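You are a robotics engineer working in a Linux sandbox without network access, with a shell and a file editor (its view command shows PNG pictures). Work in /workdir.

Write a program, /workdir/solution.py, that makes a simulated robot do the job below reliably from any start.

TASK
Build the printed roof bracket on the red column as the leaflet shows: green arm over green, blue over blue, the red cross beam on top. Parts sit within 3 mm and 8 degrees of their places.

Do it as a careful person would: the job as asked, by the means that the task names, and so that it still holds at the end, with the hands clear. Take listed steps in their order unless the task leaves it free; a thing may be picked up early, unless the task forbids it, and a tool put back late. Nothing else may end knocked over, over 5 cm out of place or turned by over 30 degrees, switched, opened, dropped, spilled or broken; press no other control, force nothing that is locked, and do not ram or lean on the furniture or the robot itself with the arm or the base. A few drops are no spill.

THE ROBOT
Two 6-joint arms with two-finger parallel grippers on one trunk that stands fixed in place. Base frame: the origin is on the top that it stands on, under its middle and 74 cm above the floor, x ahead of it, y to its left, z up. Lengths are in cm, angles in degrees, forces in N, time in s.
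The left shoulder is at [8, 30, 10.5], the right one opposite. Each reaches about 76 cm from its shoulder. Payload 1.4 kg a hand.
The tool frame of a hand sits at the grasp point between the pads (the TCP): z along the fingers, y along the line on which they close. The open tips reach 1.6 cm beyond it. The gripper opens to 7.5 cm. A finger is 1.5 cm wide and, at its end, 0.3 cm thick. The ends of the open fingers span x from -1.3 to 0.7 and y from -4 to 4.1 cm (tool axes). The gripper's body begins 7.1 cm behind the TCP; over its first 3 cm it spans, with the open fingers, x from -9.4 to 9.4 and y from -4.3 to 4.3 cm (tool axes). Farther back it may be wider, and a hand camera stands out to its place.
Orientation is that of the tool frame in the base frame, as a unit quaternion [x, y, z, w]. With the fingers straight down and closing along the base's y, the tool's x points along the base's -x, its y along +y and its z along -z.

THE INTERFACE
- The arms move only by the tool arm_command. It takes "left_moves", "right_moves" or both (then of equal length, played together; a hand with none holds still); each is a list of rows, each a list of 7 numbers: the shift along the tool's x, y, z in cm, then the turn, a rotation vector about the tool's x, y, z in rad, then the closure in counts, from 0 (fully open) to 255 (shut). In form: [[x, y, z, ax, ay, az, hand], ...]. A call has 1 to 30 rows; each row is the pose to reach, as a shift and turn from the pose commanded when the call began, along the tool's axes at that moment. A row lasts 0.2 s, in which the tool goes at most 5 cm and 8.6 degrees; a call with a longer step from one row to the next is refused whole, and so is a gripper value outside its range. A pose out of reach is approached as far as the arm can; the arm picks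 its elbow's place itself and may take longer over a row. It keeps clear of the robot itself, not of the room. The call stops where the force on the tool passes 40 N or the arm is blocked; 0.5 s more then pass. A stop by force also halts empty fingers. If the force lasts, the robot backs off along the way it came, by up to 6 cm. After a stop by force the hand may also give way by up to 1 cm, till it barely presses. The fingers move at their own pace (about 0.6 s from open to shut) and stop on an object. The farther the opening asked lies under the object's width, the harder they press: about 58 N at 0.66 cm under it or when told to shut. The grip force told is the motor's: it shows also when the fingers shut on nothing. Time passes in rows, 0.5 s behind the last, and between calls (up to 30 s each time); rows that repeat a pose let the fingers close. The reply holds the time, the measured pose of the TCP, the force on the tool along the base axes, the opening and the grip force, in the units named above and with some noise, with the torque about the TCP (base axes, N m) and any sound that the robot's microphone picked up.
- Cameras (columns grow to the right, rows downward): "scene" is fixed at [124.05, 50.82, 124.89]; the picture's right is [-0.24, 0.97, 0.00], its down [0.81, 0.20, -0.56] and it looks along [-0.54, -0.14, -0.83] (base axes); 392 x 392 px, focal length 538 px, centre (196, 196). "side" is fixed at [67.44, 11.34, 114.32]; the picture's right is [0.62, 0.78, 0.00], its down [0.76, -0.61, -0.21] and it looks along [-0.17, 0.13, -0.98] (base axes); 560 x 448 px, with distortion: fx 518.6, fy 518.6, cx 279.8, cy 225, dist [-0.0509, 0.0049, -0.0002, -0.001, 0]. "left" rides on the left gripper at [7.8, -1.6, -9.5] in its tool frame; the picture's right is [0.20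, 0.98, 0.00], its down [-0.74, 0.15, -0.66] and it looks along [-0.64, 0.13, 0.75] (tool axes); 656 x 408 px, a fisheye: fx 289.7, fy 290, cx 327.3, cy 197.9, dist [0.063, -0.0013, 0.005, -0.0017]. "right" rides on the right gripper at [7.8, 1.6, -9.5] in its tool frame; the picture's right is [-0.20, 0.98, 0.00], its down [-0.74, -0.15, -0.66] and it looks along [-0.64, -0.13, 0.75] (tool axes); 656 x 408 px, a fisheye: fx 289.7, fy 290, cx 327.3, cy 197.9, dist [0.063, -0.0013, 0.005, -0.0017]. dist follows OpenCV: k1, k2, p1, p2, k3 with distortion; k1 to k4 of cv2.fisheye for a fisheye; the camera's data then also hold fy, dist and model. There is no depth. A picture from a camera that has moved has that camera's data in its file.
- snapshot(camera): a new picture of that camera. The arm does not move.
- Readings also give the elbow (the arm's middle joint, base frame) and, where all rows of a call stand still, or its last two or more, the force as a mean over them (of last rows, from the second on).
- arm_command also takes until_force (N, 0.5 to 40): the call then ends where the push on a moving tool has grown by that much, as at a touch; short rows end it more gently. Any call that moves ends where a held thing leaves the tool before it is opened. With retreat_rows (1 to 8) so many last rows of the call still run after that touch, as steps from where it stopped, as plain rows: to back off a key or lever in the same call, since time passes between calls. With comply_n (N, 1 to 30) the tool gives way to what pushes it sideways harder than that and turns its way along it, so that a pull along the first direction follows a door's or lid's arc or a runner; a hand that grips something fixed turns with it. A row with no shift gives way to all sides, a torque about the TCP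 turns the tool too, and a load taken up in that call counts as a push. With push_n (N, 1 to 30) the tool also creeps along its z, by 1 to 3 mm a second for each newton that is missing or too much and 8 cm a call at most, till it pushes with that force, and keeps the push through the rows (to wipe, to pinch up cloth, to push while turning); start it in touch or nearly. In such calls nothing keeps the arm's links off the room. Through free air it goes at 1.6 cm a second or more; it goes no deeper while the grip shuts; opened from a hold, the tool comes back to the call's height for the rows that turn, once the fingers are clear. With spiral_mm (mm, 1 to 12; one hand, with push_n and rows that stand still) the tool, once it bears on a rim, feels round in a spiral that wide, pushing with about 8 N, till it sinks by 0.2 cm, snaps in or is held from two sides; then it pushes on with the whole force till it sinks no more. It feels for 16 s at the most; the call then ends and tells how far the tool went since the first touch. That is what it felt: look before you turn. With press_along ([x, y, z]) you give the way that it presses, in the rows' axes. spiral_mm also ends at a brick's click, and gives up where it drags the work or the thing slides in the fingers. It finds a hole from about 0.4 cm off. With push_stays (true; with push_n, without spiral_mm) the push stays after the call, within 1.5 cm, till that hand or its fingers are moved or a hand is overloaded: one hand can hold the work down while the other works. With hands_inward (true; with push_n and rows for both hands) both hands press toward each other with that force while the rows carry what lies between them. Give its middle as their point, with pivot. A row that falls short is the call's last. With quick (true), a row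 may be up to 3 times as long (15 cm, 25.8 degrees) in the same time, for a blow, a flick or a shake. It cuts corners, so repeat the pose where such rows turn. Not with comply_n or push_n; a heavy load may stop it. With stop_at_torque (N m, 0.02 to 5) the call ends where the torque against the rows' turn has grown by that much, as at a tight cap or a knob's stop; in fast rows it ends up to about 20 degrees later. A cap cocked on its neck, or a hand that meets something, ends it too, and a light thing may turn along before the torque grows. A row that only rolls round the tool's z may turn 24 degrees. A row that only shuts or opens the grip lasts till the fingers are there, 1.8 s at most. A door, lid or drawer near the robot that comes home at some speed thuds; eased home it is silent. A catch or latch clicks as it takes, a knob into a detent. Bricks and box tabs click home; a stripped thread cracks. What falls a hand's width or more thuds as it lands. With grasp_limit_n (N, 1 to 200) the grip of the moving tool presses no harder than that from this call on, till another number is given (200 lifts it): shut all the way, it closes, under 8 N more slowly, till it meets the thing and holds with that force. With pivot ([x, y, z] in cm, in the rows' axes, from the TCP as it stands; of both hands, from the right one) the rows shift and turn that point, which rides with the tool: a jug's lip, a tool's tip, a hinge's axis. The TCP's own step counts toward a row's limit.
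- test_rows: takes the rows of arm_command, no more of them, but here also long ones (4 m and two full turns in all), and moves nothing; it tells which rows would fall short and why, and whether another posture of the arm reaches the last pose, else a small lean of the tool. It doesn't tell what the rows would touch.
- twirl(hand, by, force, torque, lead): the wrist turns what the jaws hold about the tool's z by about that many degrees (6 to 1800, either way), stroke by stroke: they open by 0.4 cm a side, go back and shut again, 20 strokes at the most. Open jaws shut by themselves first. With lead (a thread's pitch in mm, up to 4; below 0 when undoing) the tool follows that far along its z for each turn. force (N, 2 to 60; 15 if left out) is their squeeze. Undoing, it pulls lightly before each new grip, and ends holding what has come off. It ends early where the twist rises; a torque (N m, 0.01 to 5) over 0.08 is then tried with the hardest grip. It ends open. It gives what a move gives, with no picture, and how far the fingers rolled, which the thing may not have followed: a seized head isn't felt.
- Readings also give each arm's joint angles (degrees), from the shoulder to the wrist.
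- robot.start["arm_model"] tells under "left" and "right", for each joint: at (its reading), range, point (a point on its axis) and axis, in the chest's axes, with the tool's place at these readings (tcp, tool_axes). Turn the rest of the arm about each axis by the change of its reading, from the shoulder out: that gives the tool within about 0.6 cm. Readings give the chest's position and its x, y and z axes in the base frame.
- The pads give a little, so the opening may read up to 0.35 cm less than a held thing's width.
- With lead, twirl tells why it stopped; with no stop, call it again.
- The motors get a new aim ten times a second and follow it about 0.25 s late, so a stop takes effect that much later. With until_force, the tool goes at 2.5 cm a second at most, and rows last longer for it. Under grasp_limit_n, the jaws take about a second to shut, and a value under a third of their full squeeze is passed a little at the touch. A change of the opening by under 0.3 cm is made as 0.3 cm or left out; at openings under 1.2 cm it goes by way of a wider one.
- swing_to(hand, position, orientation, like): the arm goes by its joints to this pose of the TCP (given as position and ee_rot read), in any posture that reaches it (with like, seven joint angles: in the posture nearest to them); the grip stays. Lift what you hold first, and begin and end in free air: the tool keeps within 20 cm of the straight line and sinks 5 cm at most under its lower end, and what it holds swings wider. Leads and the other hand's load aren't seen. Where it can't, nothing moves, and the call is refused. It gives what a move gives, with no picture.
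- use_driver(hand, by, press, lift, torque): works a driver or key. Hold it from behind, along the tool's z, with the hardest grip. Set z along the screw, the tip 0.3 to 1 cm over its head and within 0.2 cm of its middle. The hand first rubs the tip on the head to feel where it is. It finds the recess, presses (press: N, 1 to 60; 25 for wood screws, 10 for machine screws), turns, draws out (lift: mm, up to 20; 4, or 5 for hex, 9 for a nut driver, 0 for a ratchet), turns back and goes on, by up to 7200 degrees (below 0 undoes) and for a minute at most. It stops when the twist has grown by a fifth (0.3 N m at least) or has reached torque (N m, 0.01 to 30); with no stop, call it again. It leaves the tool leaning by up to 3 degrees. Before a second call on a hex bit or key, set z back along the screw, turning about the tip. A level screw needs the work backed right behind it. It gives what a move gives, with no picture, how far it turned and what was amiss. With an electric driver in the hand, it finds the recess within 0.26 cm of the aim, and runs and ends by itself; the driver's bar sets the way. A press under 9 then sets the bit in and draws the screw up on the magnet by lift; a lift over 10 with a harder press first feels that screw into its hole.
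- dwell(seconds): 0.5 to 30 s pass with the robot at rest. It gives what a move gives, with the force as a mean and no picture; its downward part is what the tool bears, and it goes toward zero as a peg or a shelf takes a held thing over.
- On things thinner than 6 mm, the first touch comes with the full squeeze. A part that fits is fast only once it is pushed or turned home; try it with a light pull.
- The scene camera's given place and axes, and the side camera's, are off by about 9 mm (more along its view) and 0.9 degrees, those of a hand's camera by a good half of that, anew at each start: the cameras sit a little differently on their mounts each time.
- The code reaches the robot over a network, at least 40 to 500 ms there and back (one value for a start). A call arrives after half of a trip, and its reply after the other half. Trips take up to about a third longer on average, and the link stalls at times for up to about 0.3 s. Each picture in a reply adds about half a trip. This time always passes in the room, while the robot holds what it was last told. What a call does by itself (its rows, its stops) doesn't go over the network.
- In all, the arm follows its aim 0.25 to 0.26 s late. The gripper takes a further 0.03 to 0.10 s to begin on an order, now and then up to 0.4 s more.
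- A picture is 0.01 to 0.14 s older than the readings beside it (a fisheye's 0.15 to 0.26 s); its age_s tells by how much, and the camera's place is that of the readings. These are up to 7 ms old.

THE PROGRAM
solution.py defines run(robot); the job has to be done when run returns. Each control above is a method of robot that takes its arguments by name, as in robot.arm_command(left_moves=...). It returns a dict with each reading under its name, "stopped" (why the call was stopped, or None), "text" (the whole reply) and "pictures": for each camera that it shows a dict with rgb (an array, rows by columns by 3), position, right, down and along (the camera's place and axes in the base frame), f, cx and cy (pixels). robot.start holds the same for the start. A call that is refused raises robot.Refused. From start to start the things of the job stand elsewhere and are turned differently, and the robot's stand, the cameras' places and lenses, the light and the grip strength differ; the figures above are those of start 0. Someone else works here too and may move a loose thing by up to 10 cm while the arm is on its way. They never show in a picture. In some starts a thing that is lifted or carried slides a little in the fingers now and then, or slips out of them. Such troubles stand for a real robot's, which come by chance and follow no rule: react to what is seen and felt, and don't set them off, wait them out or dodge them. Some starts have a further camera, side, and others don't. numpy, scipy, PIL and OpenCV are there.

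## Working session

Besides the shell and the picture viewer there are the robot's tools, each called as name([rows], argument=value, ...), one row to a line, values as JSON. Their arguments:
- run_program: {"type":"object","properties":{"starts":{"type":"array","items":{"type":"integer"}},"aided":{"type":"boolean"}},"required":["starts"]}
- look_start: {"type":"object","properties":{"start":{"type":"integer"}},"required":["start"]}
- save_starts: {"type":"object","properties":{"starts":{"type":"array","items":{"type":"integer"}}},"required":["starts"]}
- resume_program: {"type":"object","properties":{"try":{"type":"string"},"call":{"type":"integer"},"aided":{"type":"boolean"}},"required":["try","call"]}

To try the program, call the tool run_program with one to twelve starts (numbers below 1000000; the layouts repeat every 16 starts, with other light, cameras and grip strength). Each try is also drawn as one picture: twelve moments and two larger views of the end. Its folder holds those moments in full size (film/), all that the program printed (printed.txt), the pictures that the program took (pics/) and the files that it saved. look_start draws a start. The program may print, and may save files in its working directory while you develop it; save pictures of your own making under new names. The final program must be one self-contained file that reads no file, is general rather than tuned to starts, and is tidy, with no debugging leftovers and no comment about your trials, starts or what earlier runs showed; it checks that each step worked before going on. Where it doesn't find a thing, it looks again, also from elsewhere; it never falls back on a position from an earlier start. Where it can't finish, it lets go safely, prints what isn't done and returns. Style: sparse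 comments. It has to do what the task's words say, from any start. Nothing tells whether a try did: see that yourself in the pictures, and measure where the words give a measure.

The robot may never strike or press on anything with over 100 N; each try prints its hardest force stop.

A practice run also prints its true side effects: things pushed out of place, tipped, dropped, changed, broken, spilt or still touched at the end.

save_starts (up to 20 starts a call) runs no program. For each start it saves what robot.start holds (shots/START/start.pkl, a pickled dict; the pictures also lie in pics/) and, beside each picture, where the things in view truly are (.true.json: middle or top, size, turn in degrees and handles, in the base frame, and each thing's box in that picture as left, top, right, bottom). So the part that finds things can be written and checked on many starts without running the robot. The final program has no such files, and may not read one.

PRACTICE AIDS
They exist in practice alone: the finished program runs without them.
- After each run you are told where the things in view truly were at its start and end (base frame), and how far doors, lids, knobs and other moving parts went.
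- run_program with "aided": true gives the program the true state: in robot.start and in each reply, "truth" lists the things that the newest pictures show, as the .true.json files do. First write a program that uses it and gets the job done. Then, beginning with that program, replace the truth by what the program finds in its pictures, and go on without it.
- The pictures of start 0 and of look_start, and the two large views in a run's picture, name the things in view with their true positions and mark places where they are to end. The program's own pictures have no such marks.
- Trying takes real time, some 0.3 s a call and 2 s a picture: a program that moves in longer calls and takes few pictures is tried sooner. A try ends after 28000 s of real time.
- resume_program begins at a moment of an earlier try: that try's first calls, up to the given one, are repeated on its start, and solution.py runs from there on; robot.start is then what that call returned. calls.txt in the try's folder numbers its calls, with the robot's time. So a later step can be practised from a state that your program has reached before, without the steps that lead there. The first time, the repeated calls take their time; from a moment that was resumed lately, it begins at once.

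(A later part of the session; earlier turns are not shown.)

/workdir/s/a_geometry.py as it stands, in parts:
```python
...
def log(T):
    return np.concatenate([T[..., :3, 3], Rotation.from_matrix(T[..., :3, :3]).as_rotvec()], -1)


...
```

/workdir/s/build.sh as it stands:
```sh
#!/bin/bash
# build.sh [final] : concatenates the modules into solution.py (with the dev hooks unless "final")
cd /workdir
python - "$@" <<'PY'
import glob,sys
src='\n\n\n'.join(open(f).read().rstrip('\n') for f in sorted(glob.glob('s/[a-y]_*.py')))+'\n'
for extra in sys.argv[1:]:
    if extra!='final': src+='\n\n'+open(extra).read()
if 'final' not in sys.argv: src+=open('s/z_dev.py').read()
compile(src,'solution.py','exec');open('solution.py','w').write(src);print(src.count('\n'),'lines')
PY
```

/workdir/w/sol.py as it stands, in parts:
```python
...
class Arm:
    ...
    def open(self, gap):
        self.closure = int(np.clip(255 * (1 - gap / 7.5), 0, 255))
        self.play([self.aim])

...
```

View /workdir/runs/012_start11/film.png

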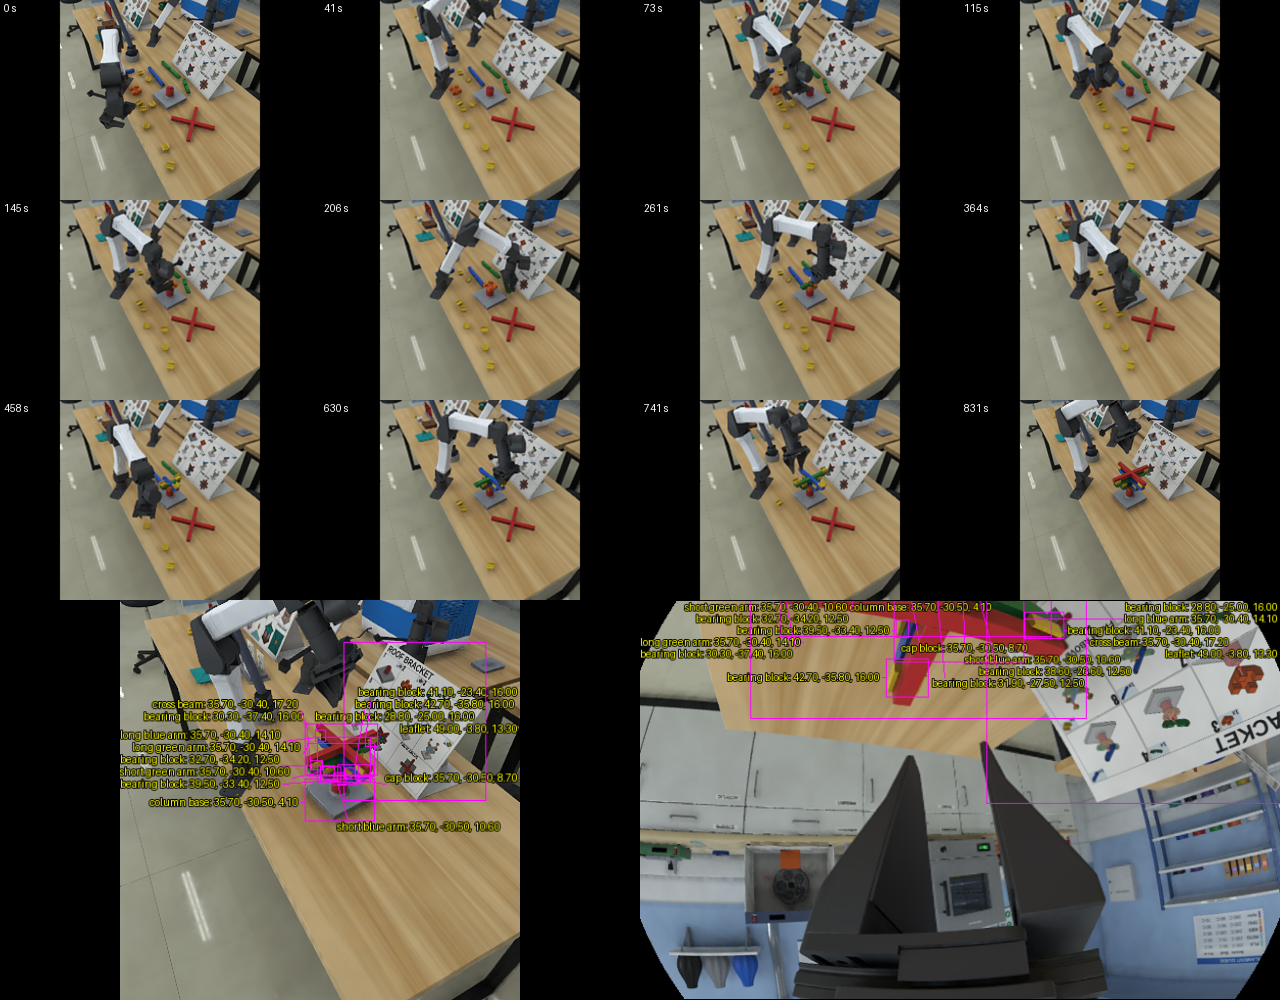

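```bash
cd /workdir && head -95 runs/012_start11/dev.txt | cut -c1-150; grep -E "PLACED|END|SETBACK|STOP" runs/012_start11/dev.txt | cut -c1-150; head -30 runs/012_start6/dev.txt | cut -c1-120
```

```text
   1    4.4     travel 1 free 3.0 [-0.01  0.31 -0.01 -0.02  0.09  0.2 ]
   3    8.8     travel 1 free 3.0 [-0.17 -0.23  0.48 -0.2   0.22  0.2 ]
   4    8.8   look n=3 
   5   12.4     travel 1 free 3.0 [ 0.32  0.03 -0.12  0.15 -0.29 -0.1 ]
   6   12.4   look n=3 
   7   17.9     travel 1 free 3.0 [ 0.08 -0.11  0.22 -0.18 -0.01  0.1 ]
   8   17.9   look n=8 
   9   21.5     travel 1 free 3.0 [-0.2  -0.04  0.01  0.04 -0.   -0.09]
  10   21.5   look n=9  B:0.57/23
  11   25.7     travel 1 free 3.0 [-0.31 -0.08  0.13 -0.08  0.19  0.2 ]
  12   25.7   look n=13 
  13   29.9     travel 1 free 3.0 [-0.2  -0.08  0.18 -0.34  0.2   0.09]
  14   29.9   look n=14 
  15   35.1     travel 1 free 3.0 [ 0.12 -0.1   0.27 -0.03 -0.09 -0.  ]
  16   35.1   look n=14 
  17   40.6     travel 1 free 3.0 [-0.19 -0.22  0.46 -0.33  0.1  -0.09]
  18   40.6   look n=14  B:0.66/29
  19   44.1     travel 1 free 3.0 [-0.07  0.03  0.11 -0.01  0.12  0.1 ]
  20   44.1   look n=14 
  21   47.8     travel 1 free 3.0 [-0.06 -0.01  0.01  0.11 -0.08  0.2 ]
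  22   47.8   look n=14 
  23   51.1     travel 1 free 3.0 [ 0.09 -0.11  0.09  0.1  -0.21  0.  ]
  24   51.1   look n=14  B:0.65/20
  25   56.9     travel 1 free 3.0 [-0.06 -0.03  0.06 -0.02  0.12 -0.23]
  26   56.9   look n=14  B:0.64/53 B:0.68/141
  27   62.3     travel 1 free 3.0 [-0.04 -0.01  0.01 -0.05  0.05  0.19]
  28   62.3   look n=14 
  29   66.8     travel 1 free 3.0 [ 0.03 -0.26  0.35 -0.17  0.06 -0.04]
  30   66.8   look n=14 
  30   66.8 PICK block [ 29.03 -39.59   0.  ] grasp [ 0.49 -0.    2.04] lean 7 [-25.   2. 126.  45.  -2. -17.]
  31   72.7     travel 2 free 1.9 [ 0.05  0.11 -0.09 -0.01  0.09 -0.31]
  33   73.9   look n=14 
  34   76.8     glide [-0.0 -0.1 0.8 0.2 -0.2 -0.1]
  34   76.8     home 0.17 [-0.0 -0.1 0.8 0.2 -0.2 -0.1]
  35   78.8     glide [0.5 -0.0 1.2 0.2 -0.3 -0.1]
  36   80.5     glide [-0.1 0.2 0.0 0.1 -0.0 -0.1]
  37   80.5   look n=14  B:0.66/145 B:0.69/48
  38   82.5     glide [0.5 -0.4 -0.7 -0.2 0.1 -0.1]
  40   84.9     home 0.23 [-0.1 0.1 -0.7 -0.2 -0.0 0.3]
  42   90.1     glide [-1.7 0.7 -2.1 0.1 0.5 0.3]
  42   90.1   gap 2.96
  42   90.1 PUT [ 40.36 -53.76   0.  ]
  43   93.5     travel 1 free 3.0 [ 0.13 -0.2   0.05  0.01 -0.03 -0.24]
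  44   93.5   look n=14 held 0.93/60 [-1.0 -0.3 0.0 -0.2 -0.1 0.0] B:0.66/108
  45   96.8     glide [0.4 0.8 2.3 0.1 -0.2 -0.0]
  46   98.4     glide [0.6 0.0 -0.8 -0.1 0.0 -0.0]
  47  100.0     glide [0.1 0.1 0.7 -0.1 0.1 -0.1]
  48  101.5     glide [0.3 0.1 0.5 -0.2 -0.1 0.1]
  49  102.9     glide [-0.4 -0.6 0.7 -0.1 0.0 -0.1]
  51  107.3     glide [-1.1 -0.7 -5.5 0.2 0.6 -0.0]
  52  107.3   look n=14  B:0.65/105
  52  107.3 PICK cap [ 16.15 -32.2   -0.01] grasp [-0.   -1.39  2.88] lean -15 [-27.  -5. 137.  63.   4. -14.]
  53  114.5     travel 1 free 2.3 [ 0.32  0.26 -0.29  0.08  0.12 -0.32]
  55  115.7   look n=14 
  56  118.6     glide [0.0 0.4 0.4 0.0 -0.1 0.0]
  56  118.6     home 0.46 [0.0 0.4 0.4 0.0 -0.1 0.0]
  57  120.6     glide [1.1 0.2 0.5 0.0 -0.2 0.0]
  58  122.4     glide [-0.7 0.0 -0.1 -0.0 -0.1 0.0]
  59  122.4   look n=14  B:0.60/62 B:0.64/28
  60  124.3     glide [0.2 0.0 0.2 -0.0 0.1 0.0]
  60  124.3     home 0.22 [0.2 0.0 0.2 -0.0 0.1 0.0]
  62  129.8     glide [1.7 -0.9 -3.1 -0.1 -0.3 0.1]
  62  129.8   gap 5.55
  62  129.8 PUT [ 36.42 -30.66   7.27]
  63  134.3     travel 1 free 0.9 [-0.15 -0.01  0.46  0.03 -0.64  0.23]
  64  134.3   look n=14 held 0.99/151 [0.3 -0.2 -0.7 -0.3 0.2 0.1]
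  65  137.4     glide [-0.5 -0.9 -0.3 -0.3 0.1 -0.4]
  66  139.1     glide [-0.5 -0.2 -0.4 -0.0 0.1 0.1]
  67  140.7     glide [0.3 0.2 0.7 -0.0 -0.0 0.1]
  68  140.7   look n=14 held 0.99/151 [0.3 -0.2 -0.8 -0.3 0.1 0.2] B:0.62/39
  69  142.6     home 0.18 [-0.1 0.1 0.0 -0.1 0.0 -0.0]
  70  144.8     glide [0.0 0.1 7.7 0.0 -0.6 0.0]
  71  146.2     glide [-0.1 0.2 10.0 0.1 -0.8 0.1]
  72  147.6     glide [-0.2 0.0 12.4 0.5 -0.9 -0.1]
  73  149.0     glide [-0.4 0.1 14.9 0.4 -1.4 -0.1]
  74  149.0   look n=14 held 0.99/149 [0.3 -0.2 -0.7 -0.3 0.0 0.2] B:0.53/30
  75  151.8     glide [-0.1 1.1 -0.5 0.5 -0.1 0.1]
  75  151.8 SETBACK the cap did not go in
  75  151.8 PUT [ 36.42 -30.64   7.27]
  76  153.6     travel 1 free 1.7 [-0.13  0.54  0.17  0.12  0.16  0.32]
  77  153.6   look n=14 held 1.00/151 [0.3 -0.2 -0.7 -0.3 0.1 0.1]
  78  156.8     glide [-0.3 -0.3 0.3 -0.0 0.0 0.2]
  79  158.4     glide [-0.6 -0.6 -0.3 0.0 0.3 -0.5]
  80  160.0     glide [0.3 -0.4 -0.6 -0.1 0.0 -0.1]
  81  160.0   look n=14 held 1.00/151 [0.3 -0.2 -0.7 -0.3 0.1 0.2] B:0.66/32
  85  165.6     home 0.27 [0.0 -0.1 -0.5 -0.1 0.1 -0.1]
  86  167.8     glide [-0.0 0.2 2.0 -0.2 -0.3 -0.1]
  87  169.2     glide [0.2 0.5 2.3 -0.1 -0.2 -0.2]
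  88  169.2   look n=14 held 0.99/151 [0.3 -0.2 -0.7 -0.3 0.1 0.1] B:0.52/31
  90  174.2     glide [0.6 0.2 0.6 0.4 -0.2 -0.1]
  91  174.2   look n=14 
  91  174.2 PLACED 0 cap [0.4 -0.2 1.5 -0.1 -0.3 -0.1] goal [0.0 0.0 0.0 0.0 0.0 0.0] (1.0, 127)
  91  174.2 PICK short green arm [ 43.54 -18.88  -0.01] grasp [-5.49  0.    2.49] lean 7 [ 12.  31.  86.  65.   8. 106.]
  93  188.2     travel 2 free 2.3 [-0.27 -0.1   0.06  0.11 -0.16 -0.14]
  95  190.0   look n=15 
  75  151.8 SETBACK the cap did not go in
  91  174.2 PLACED 0 cap [0.4 -0.2 1.5 -0.1 -0.3 -0.1] goal [0.0 0.0 0.0 0.0 0.0 0.0] (1.0, 127)
 120  230.7 PLACED 1 short green arm [0.1 -0.6 0.0 -0.8 -0.4 -0.4] goal [-0.7 0.0 0.2 0.0 0.0 -0.0] (0.9578947368421052, 95)
 146  277.6 PLACED 2 short blue arm [0.0 0.4 0.2 1.4 0.5 -0.5] goal [-0.0 -0.1 0.3 0.0 -0.0 -0.0] (0.8533333333333334, 75)
 174  330.0 PLACED 6 block [-0.6 0.0 0.3 -0.8 -0.1 -0.6] goal [0.0 0.2 0.2 -0.0 0.0 -0.0] (1.0, 74)
 186  352.4 SETBACK the block was not gripped
 189  358.3 SETBACK the block does not show where it was
 215  402.2 PLACED 3 block [-2.0 0.3 1.1 -0.2 -1.2 0.7] goal [-1.4 0.0 0.7 -0.0 0.0 -0.0] (0.9210526315789473, 76)
 244  452.3 PLACED 5 block [1.0 0.5 -0.0 -0.7 0.7 0.3] goal [1.1 0.0 -0.9 -0.0 -0.0 0.0] (0.8873239436619719, 71)
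 274  501.2 PLACED 4 block [1.9 1.1 0.4 -0.5 0.2 -0.0] goal [1.4 0.9 -0.6 -0.0 -0.0 0.0] (0.9066666666666666, 75)
 297  544.0 PLACED 7 long green arm [-0.2 -0.1 -0.8 -1.3 -0.9 0.0] goal [-1.1 0.9 0.0 -0.0 -0.0 -0.0] (0.9154929577464789, 71)
 327  597.7 PLACED 8 long blue arm [-0.8 0.7 -0.1 0.6 -0.6 -0.4] goal [0.1 0.3 -0.4 -0.0 0.0 0.0] (0.9206349206349206, 63)
 354  642.0 PLACED 12 block [1.2 -0.8 -1.1 0.8 0.3 -0.1] goal [0.4 -0.9 -0.8 -0.0 -0.0 0.0] (1.0, 66)
 387  695.6 PLACED 9 block [-0.6 0.7 1.2 -0.1 -0.4 -0.2] goal [-0.8 0.0 0.2 0.0 0.0 -0.0] (0.8461538461538461, 78)
 414  741.0 PLACED 11 block [1.2 2.0 -2.0 0.3 1.1 -0.0] goal [0.6 0.3 -1.1 0.0 0.0 0.0] (1.0, 78)
 436  782.8 PLACED 10 block [0.5 0.2 -0.1 -1.1 -0.3 0.9] goal [0.9 0.3 0.0 0.0 -0.0 -0.0] (0.8064516129032258, 62)
 462  827.1 PLACED 13 cross beam [-0.4 0.5 -0.5 -0.1 -0.7 -0.0] goal [-0.2 0.6 0.0 -0.0 0.0 -0.0] (0.9285714285714286, 238)
 463  830.4 END 0 cap [-0.5 1.1 0.1 -0.4 -0.5 0.0]
 463  830.4 END 1 short green arm [0.0 1.0 0.2 -1.8 -0.8 0.4]
 463  830.4 END 2 short blue arm [1.4 1.2 0.9 -0.4 -0.0 -0.3]
 463  830.4 END 3 block [-0.5 1.0 0.9 -2.8 -0.5 0.4]
 463  830.4 END 4 block [0.9 0.9 -0.1 -0.8 0.0 0.1]
 463  830.4 END 5 block [0.6 -0.7 -0.3 2.8 1.0 0.5]
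 463  830.4 END 6 block [-0.8 -0.6 0.1 -0.4 -0.0 -0.3]
 463  830.4 END 7 long green arm [0.1 1.0 0.0 -0.7 -0.6 0.4]
 463  830.4 END 8 long blue arm [1.0 0.5 0.2 0.1 0.1 0.1]
 463  830.4 END 9 block [0.5 1.4 1.2 -0.4 -0.3 0.3]
 463  830.4 END 10 block [0.5 0.3 -0.1 -1.1 -0.2 0.9]
 463  830.4 END 11 block [0.7 -0.4 -1.2 1.2 0.9 -0.3]
 463  830.4 END 12 block [-0.5 -0.3 0.1 0.8 -0.7 -0.0]
 463  830.4 END 13 cross beam [-0.4 0.5 -0.5 -0.1 -0.7 -0.0]
   1    3.5     travel 1 free 3.0 [-0.2   0.01  0.28 -0.13  0.28  0.2 ]
   3    5.8     travel 1 free 3.0 [-0.29  0.07 -0.12  0.    0.21 -0.1 ]
   4    5.8   look n=7  B:0.48/27
   5    9.3     travel 1 free 3.0 [ 0.07 -0.09 -0.08  0.11 -0.02  0.2 ]
   6    9.3   look n=8  B:0.00/99
   7   15.2     travel 1 free 3.0 [ 0.15  0.3  -0.4   0.2  -0.17  0.4 ]
   8   15.2   look n=9 
   9   18.6     travel 1 free 3.0 [-0.09  0.02  0.15  0.14 -0.1  -0.09]
  10   18.6   look n=13  B:0.64/28 B:0.56/27
  11   22.3     travel 1 free 3.0 [-0.23 -0.18  0.49 -0.33  0.28 -0.  ]
  12   22.3   look n=15  B:0.55/20 B:0.52/23 B:0.56/27
  13   25.9     travel 1 free 3.0 [ 0.08 -0.17  0.24 -0.08 -0.12 -0.2 ]
  14   25.9   look n=15  B:0.68/19
  15   29.8     travel 1 free 3.0 [-0.08 -0.09  0.26 -0.05  0.11 -0.2 ]
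  16   29.8   look n=15  B:0.61/18
  17   34.8     travel 1 free 3.0 [ 0.04  0.   -0.13  0.07 -0.13 -0.19]
  18   34.8   look n=15  B:0.53/15
  19   37.8     travel 1 free 3.0 [ 0.09  0.23 -0.06  0.12 -0.1   0.1 ]
  20   37.8   look n=15  SG:0.53/19
  21   40.9     travel 1 free 3.0 [-0.08  0.02  0.09  0.08 -0.09  0.5 ]
  22   40.9   look n=15  B:0.68/19 B:0.45/20 B:0.57/23 B:0.61/23 B:0.68/19
  23   44.0     travel 1 free 3.0 [ 0.22 -0.22  0.45 -0.34 -0.3  -0.09]
  24   44.0   look n=15  B:0.53/15 B:0.45/22
  25   50.3     travel 1 free 3.0 [-0.07 -0.24  0.07 -0.07 -0.23  0.02]
  26   50.3   look n=15  B:0.52/31 B:0.00/99
  27   54.5     travel 1 free 3.0 [-0.26  0.21 -0.03 -0.14  0.36  0.3 ]
  28   54.5   look n=14  B:0.56/39
  29   59.2     travel 1 free 3.0 [-0.17 -0.23  0.37 -0.31  0.01  0.14]
  30   59.2   look n=14 
  30   59.2 Traceback (most recent call last):
```

```bash
cd /workdir && awk '$1>=174 && $1<=200' runs/012_start11/dev.txt | cut -c1-140; cd w; python - <<'EOF'
from load import *
st,LOG,ST,leaf,h=pickle.load(open('../runs/012_start11/log.pkl','rb'))
for i in (69,70,72,73):
    n,kw,r=LOG[i];print(i,n,r.get('right_wrist_force'),r.get('right_position'))
print(LOG[73][2].keys());print(json.dumps(LOG[73][2]['truth'])[:900])
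print(LOG[72][2]['text'][:700])
print({k:v for k,v in LOG[73][2]['pictures'][h].items() if k!='rgb'})
EOF
```

```text
 174  330.0   look n=15  B:0.58/26
 174  330.0 PLACED 6 block [-0.6 0.0 0.3 -0.8 -0.1 -0.6] goal [0.0 0.2 0.2 -0.0 0.0 -0.0] (1.0, 74)
 174  330.0 PICK block [ 40.26 -53.81  -0.01] grasp [ 0.57 -0.    1.97] lean 15 [-36.  32.  86.  54.  12.  55.]
 175  336.2     travel 1 free 1.9 [ 0.03 -0.38  0.27 -0.2  -0.17 -0.17]
 177  337.5   look n=15  C0:0.60/15 B:0.66/107
 178  340.3     glide [-0.0 0.0 1.9 0.1 -0.1 -0.0]
 178  340.3     home 0.06 [-0.0 0.0 1.9 0.1 -0.1 -0.0]
 179  342.3     glide [0.0 -0.6 2.3 -0.0 -0.2 -0.0]
 180  344.1     glide [0.3 -0.5 1.3 -0.1 -0.3 0.0]
 181  344.1   look n=14  B:0.56/57
 182  346.2     glide [-0.8 0.6 -0.2 -0.0 0.2 -0.1]
 184  348.6     home 0.33 [-0.2 0.2 0.0 -0.1 0.2 0.1]
 186  352.4 SETBACK the block was not gripped
 186  352.4 PICK block [ 40.26 -53.81  -0.01] grasp [ 0.57 -0.    1.97] lean 15 [-35.  32.  86.  54.  12.  55.]
 187  357.3     travel 1 free -0.5 [ 0.06  0.35  0.25 -0.05  0.09 -0.1 ]
 189  358.3   look n=15  B:0.65/110
 189  358.3 SETBACK the block does not show where it was
 189  358.3 PICK block [ 35.13 -45.25   0.  ] grasp [-0.57  0.    1.97] lean 15 [-28.  14. 112.  46.  12.  55.]
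 190  363.6     travel 1 free 3.0 [-0.26  0.21 -0.11 -0.01  0.02 -0.11]
 192  364.7   look n=15  B:0.58/164
 193  367.7     glide [0.2 -1.3 2.5 -0.3 -0.2 -0.0]
 194  368.9     home 0.71 [-0.7 0.1 -1.5 0.0 -0.0 0.0]
 195  370.9     glide [-0.6 -0.0 -0.3 -0.1 -0.1 0.0]
 196  372.7     glide [0.3 0.0 0.2 0.1 0.2 -0.0]
 197  372.7   look n=15  LB:0.50/16
 198  374.9     glide [-0.2 -0.4 0.2 -0.0 -0.1 -0.3]
 198  374.9     home 0.54 [-0.2 -0.4 0.2 -0.0 -0.1 -0.3]
 200  380.2     glide [-0.7 1.2 -5.7 0.2 0.3 -0.2]
 200  380.2   gap 2.96
 200  380.2 PUT [ 39.4  -26.78  11.51]
69 arm_command [-1.0, -1.1, 4.4] [34.95, -31.28, 10.46]
70 arm_command [-2.1, -1.9, 7.4] [34.94, -31.27, 10.44]
72 arm_command [-3.3, -3.8, 12.0] [34.92, -31.28, 10.42]
73 snapshot None None
dict_keys(['stopped', 'text', 'taken', 'truth', 'pictures'])
[{"name": "column base", "centre": [35.7, -30.5, 4.1], "size": [14.0, 14.0, 8.2], "yaw": -38.0, "tilt": 0, "foot_top_z": [0.0, 8.3]}, {"name": "cap block", "centre": [35.7, -30.5, 9.5], "size": [5.6, 5.6, 3.0], "yaw": 53.0, "tilt": 1, "foot_top_z": [7.9, 11.1]}, {"name": "short green arm", "centre": [42.7, -18.8, 1.6], "size": [12.4, 1.8, 3.1], "yaw": -64.0, "tilt": 0, "foot_top_z": [0.0, 3.1]}, {"name": "short blue arm", "centre": [2.5, -17.8, 1.6], "size": [12.4, 1.8, 3.1], "yaw": -141.0, "tilt": 0, "foot_top_z": [0.0, 3.1]}, {"name": "bearing block", "centre": [12.0, -15.4, 1.1], "size": [3.0, 3.0, 2.1], "yaw": -142.0, "tilt": 0, "foot_top_z": [0.0, 2.1]}, {"name": "bearing block", "centre": [21.3, -40.6, 1.1], "size": [3.0, 3.0, 2.1], "yaw": -120.0, "tilt": 0, "foot_top_z": [0.0, 2.1]}, {"name": "bearing block", "centre": [39.6, -53.5, 1.1], "size": [3.0, 3.0, 2.1], "yaw": 20.0, "til
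time_s: 149.0
left_position: [39.79, 29.66, 10.11]
left_ee_rot: [0.001, 1.0, -0.001, -0.01]
left_wrist_force: [-0.5, 0.1, -0.2]
left_torque: [0.01, 0.02, 0.0]
left_finger_gap: 7.49
left_grasp_force: 0.1
left_joint angles: [0.4, 25.6, 0.0, 78.8, 76.7, 89.9, 0.4]
left_elbow: [19.4, 29.91, 34.3]
right_position: [34.92, -31.28, 10.42]
right_ee_rot: [0.881, 0.451, 0.12, -0.075]
right_wrist_force: [-3.3, -3.8, 12.0]
right_torque: [0.0, 0.06, 0.04]
right_finger_gap: 5.55
right_grasp_force: 33.3
right_joint angles: [-19.9, -3.7, 0.0, 117.3, 63.2, 74.0, 106.4]
right_elbow: [6.3, -30.1, 36.82]
right joints allow a turn about the tool's z of: [10.0, -240.0]
chest position: [-0.01, -0.01, 10.49]
chest a
{'position': array([ 39.38, -28.38,  21.62]), 'right': array([ 0.68, -0.73, -0.08]), 'down': array([-0.63, -0.64,  0.43]), 'along': array([-0.36, -0.24, -0.9 ]), 'f': 289.7, 'cx': 327.3, 'cy': 197.9, 'fy': 290.0, 'dist': array([ 0.06, -0.  ,  0.01, -0.  ]), 'model': 'fisheye', 'age_s': 0.202}
```

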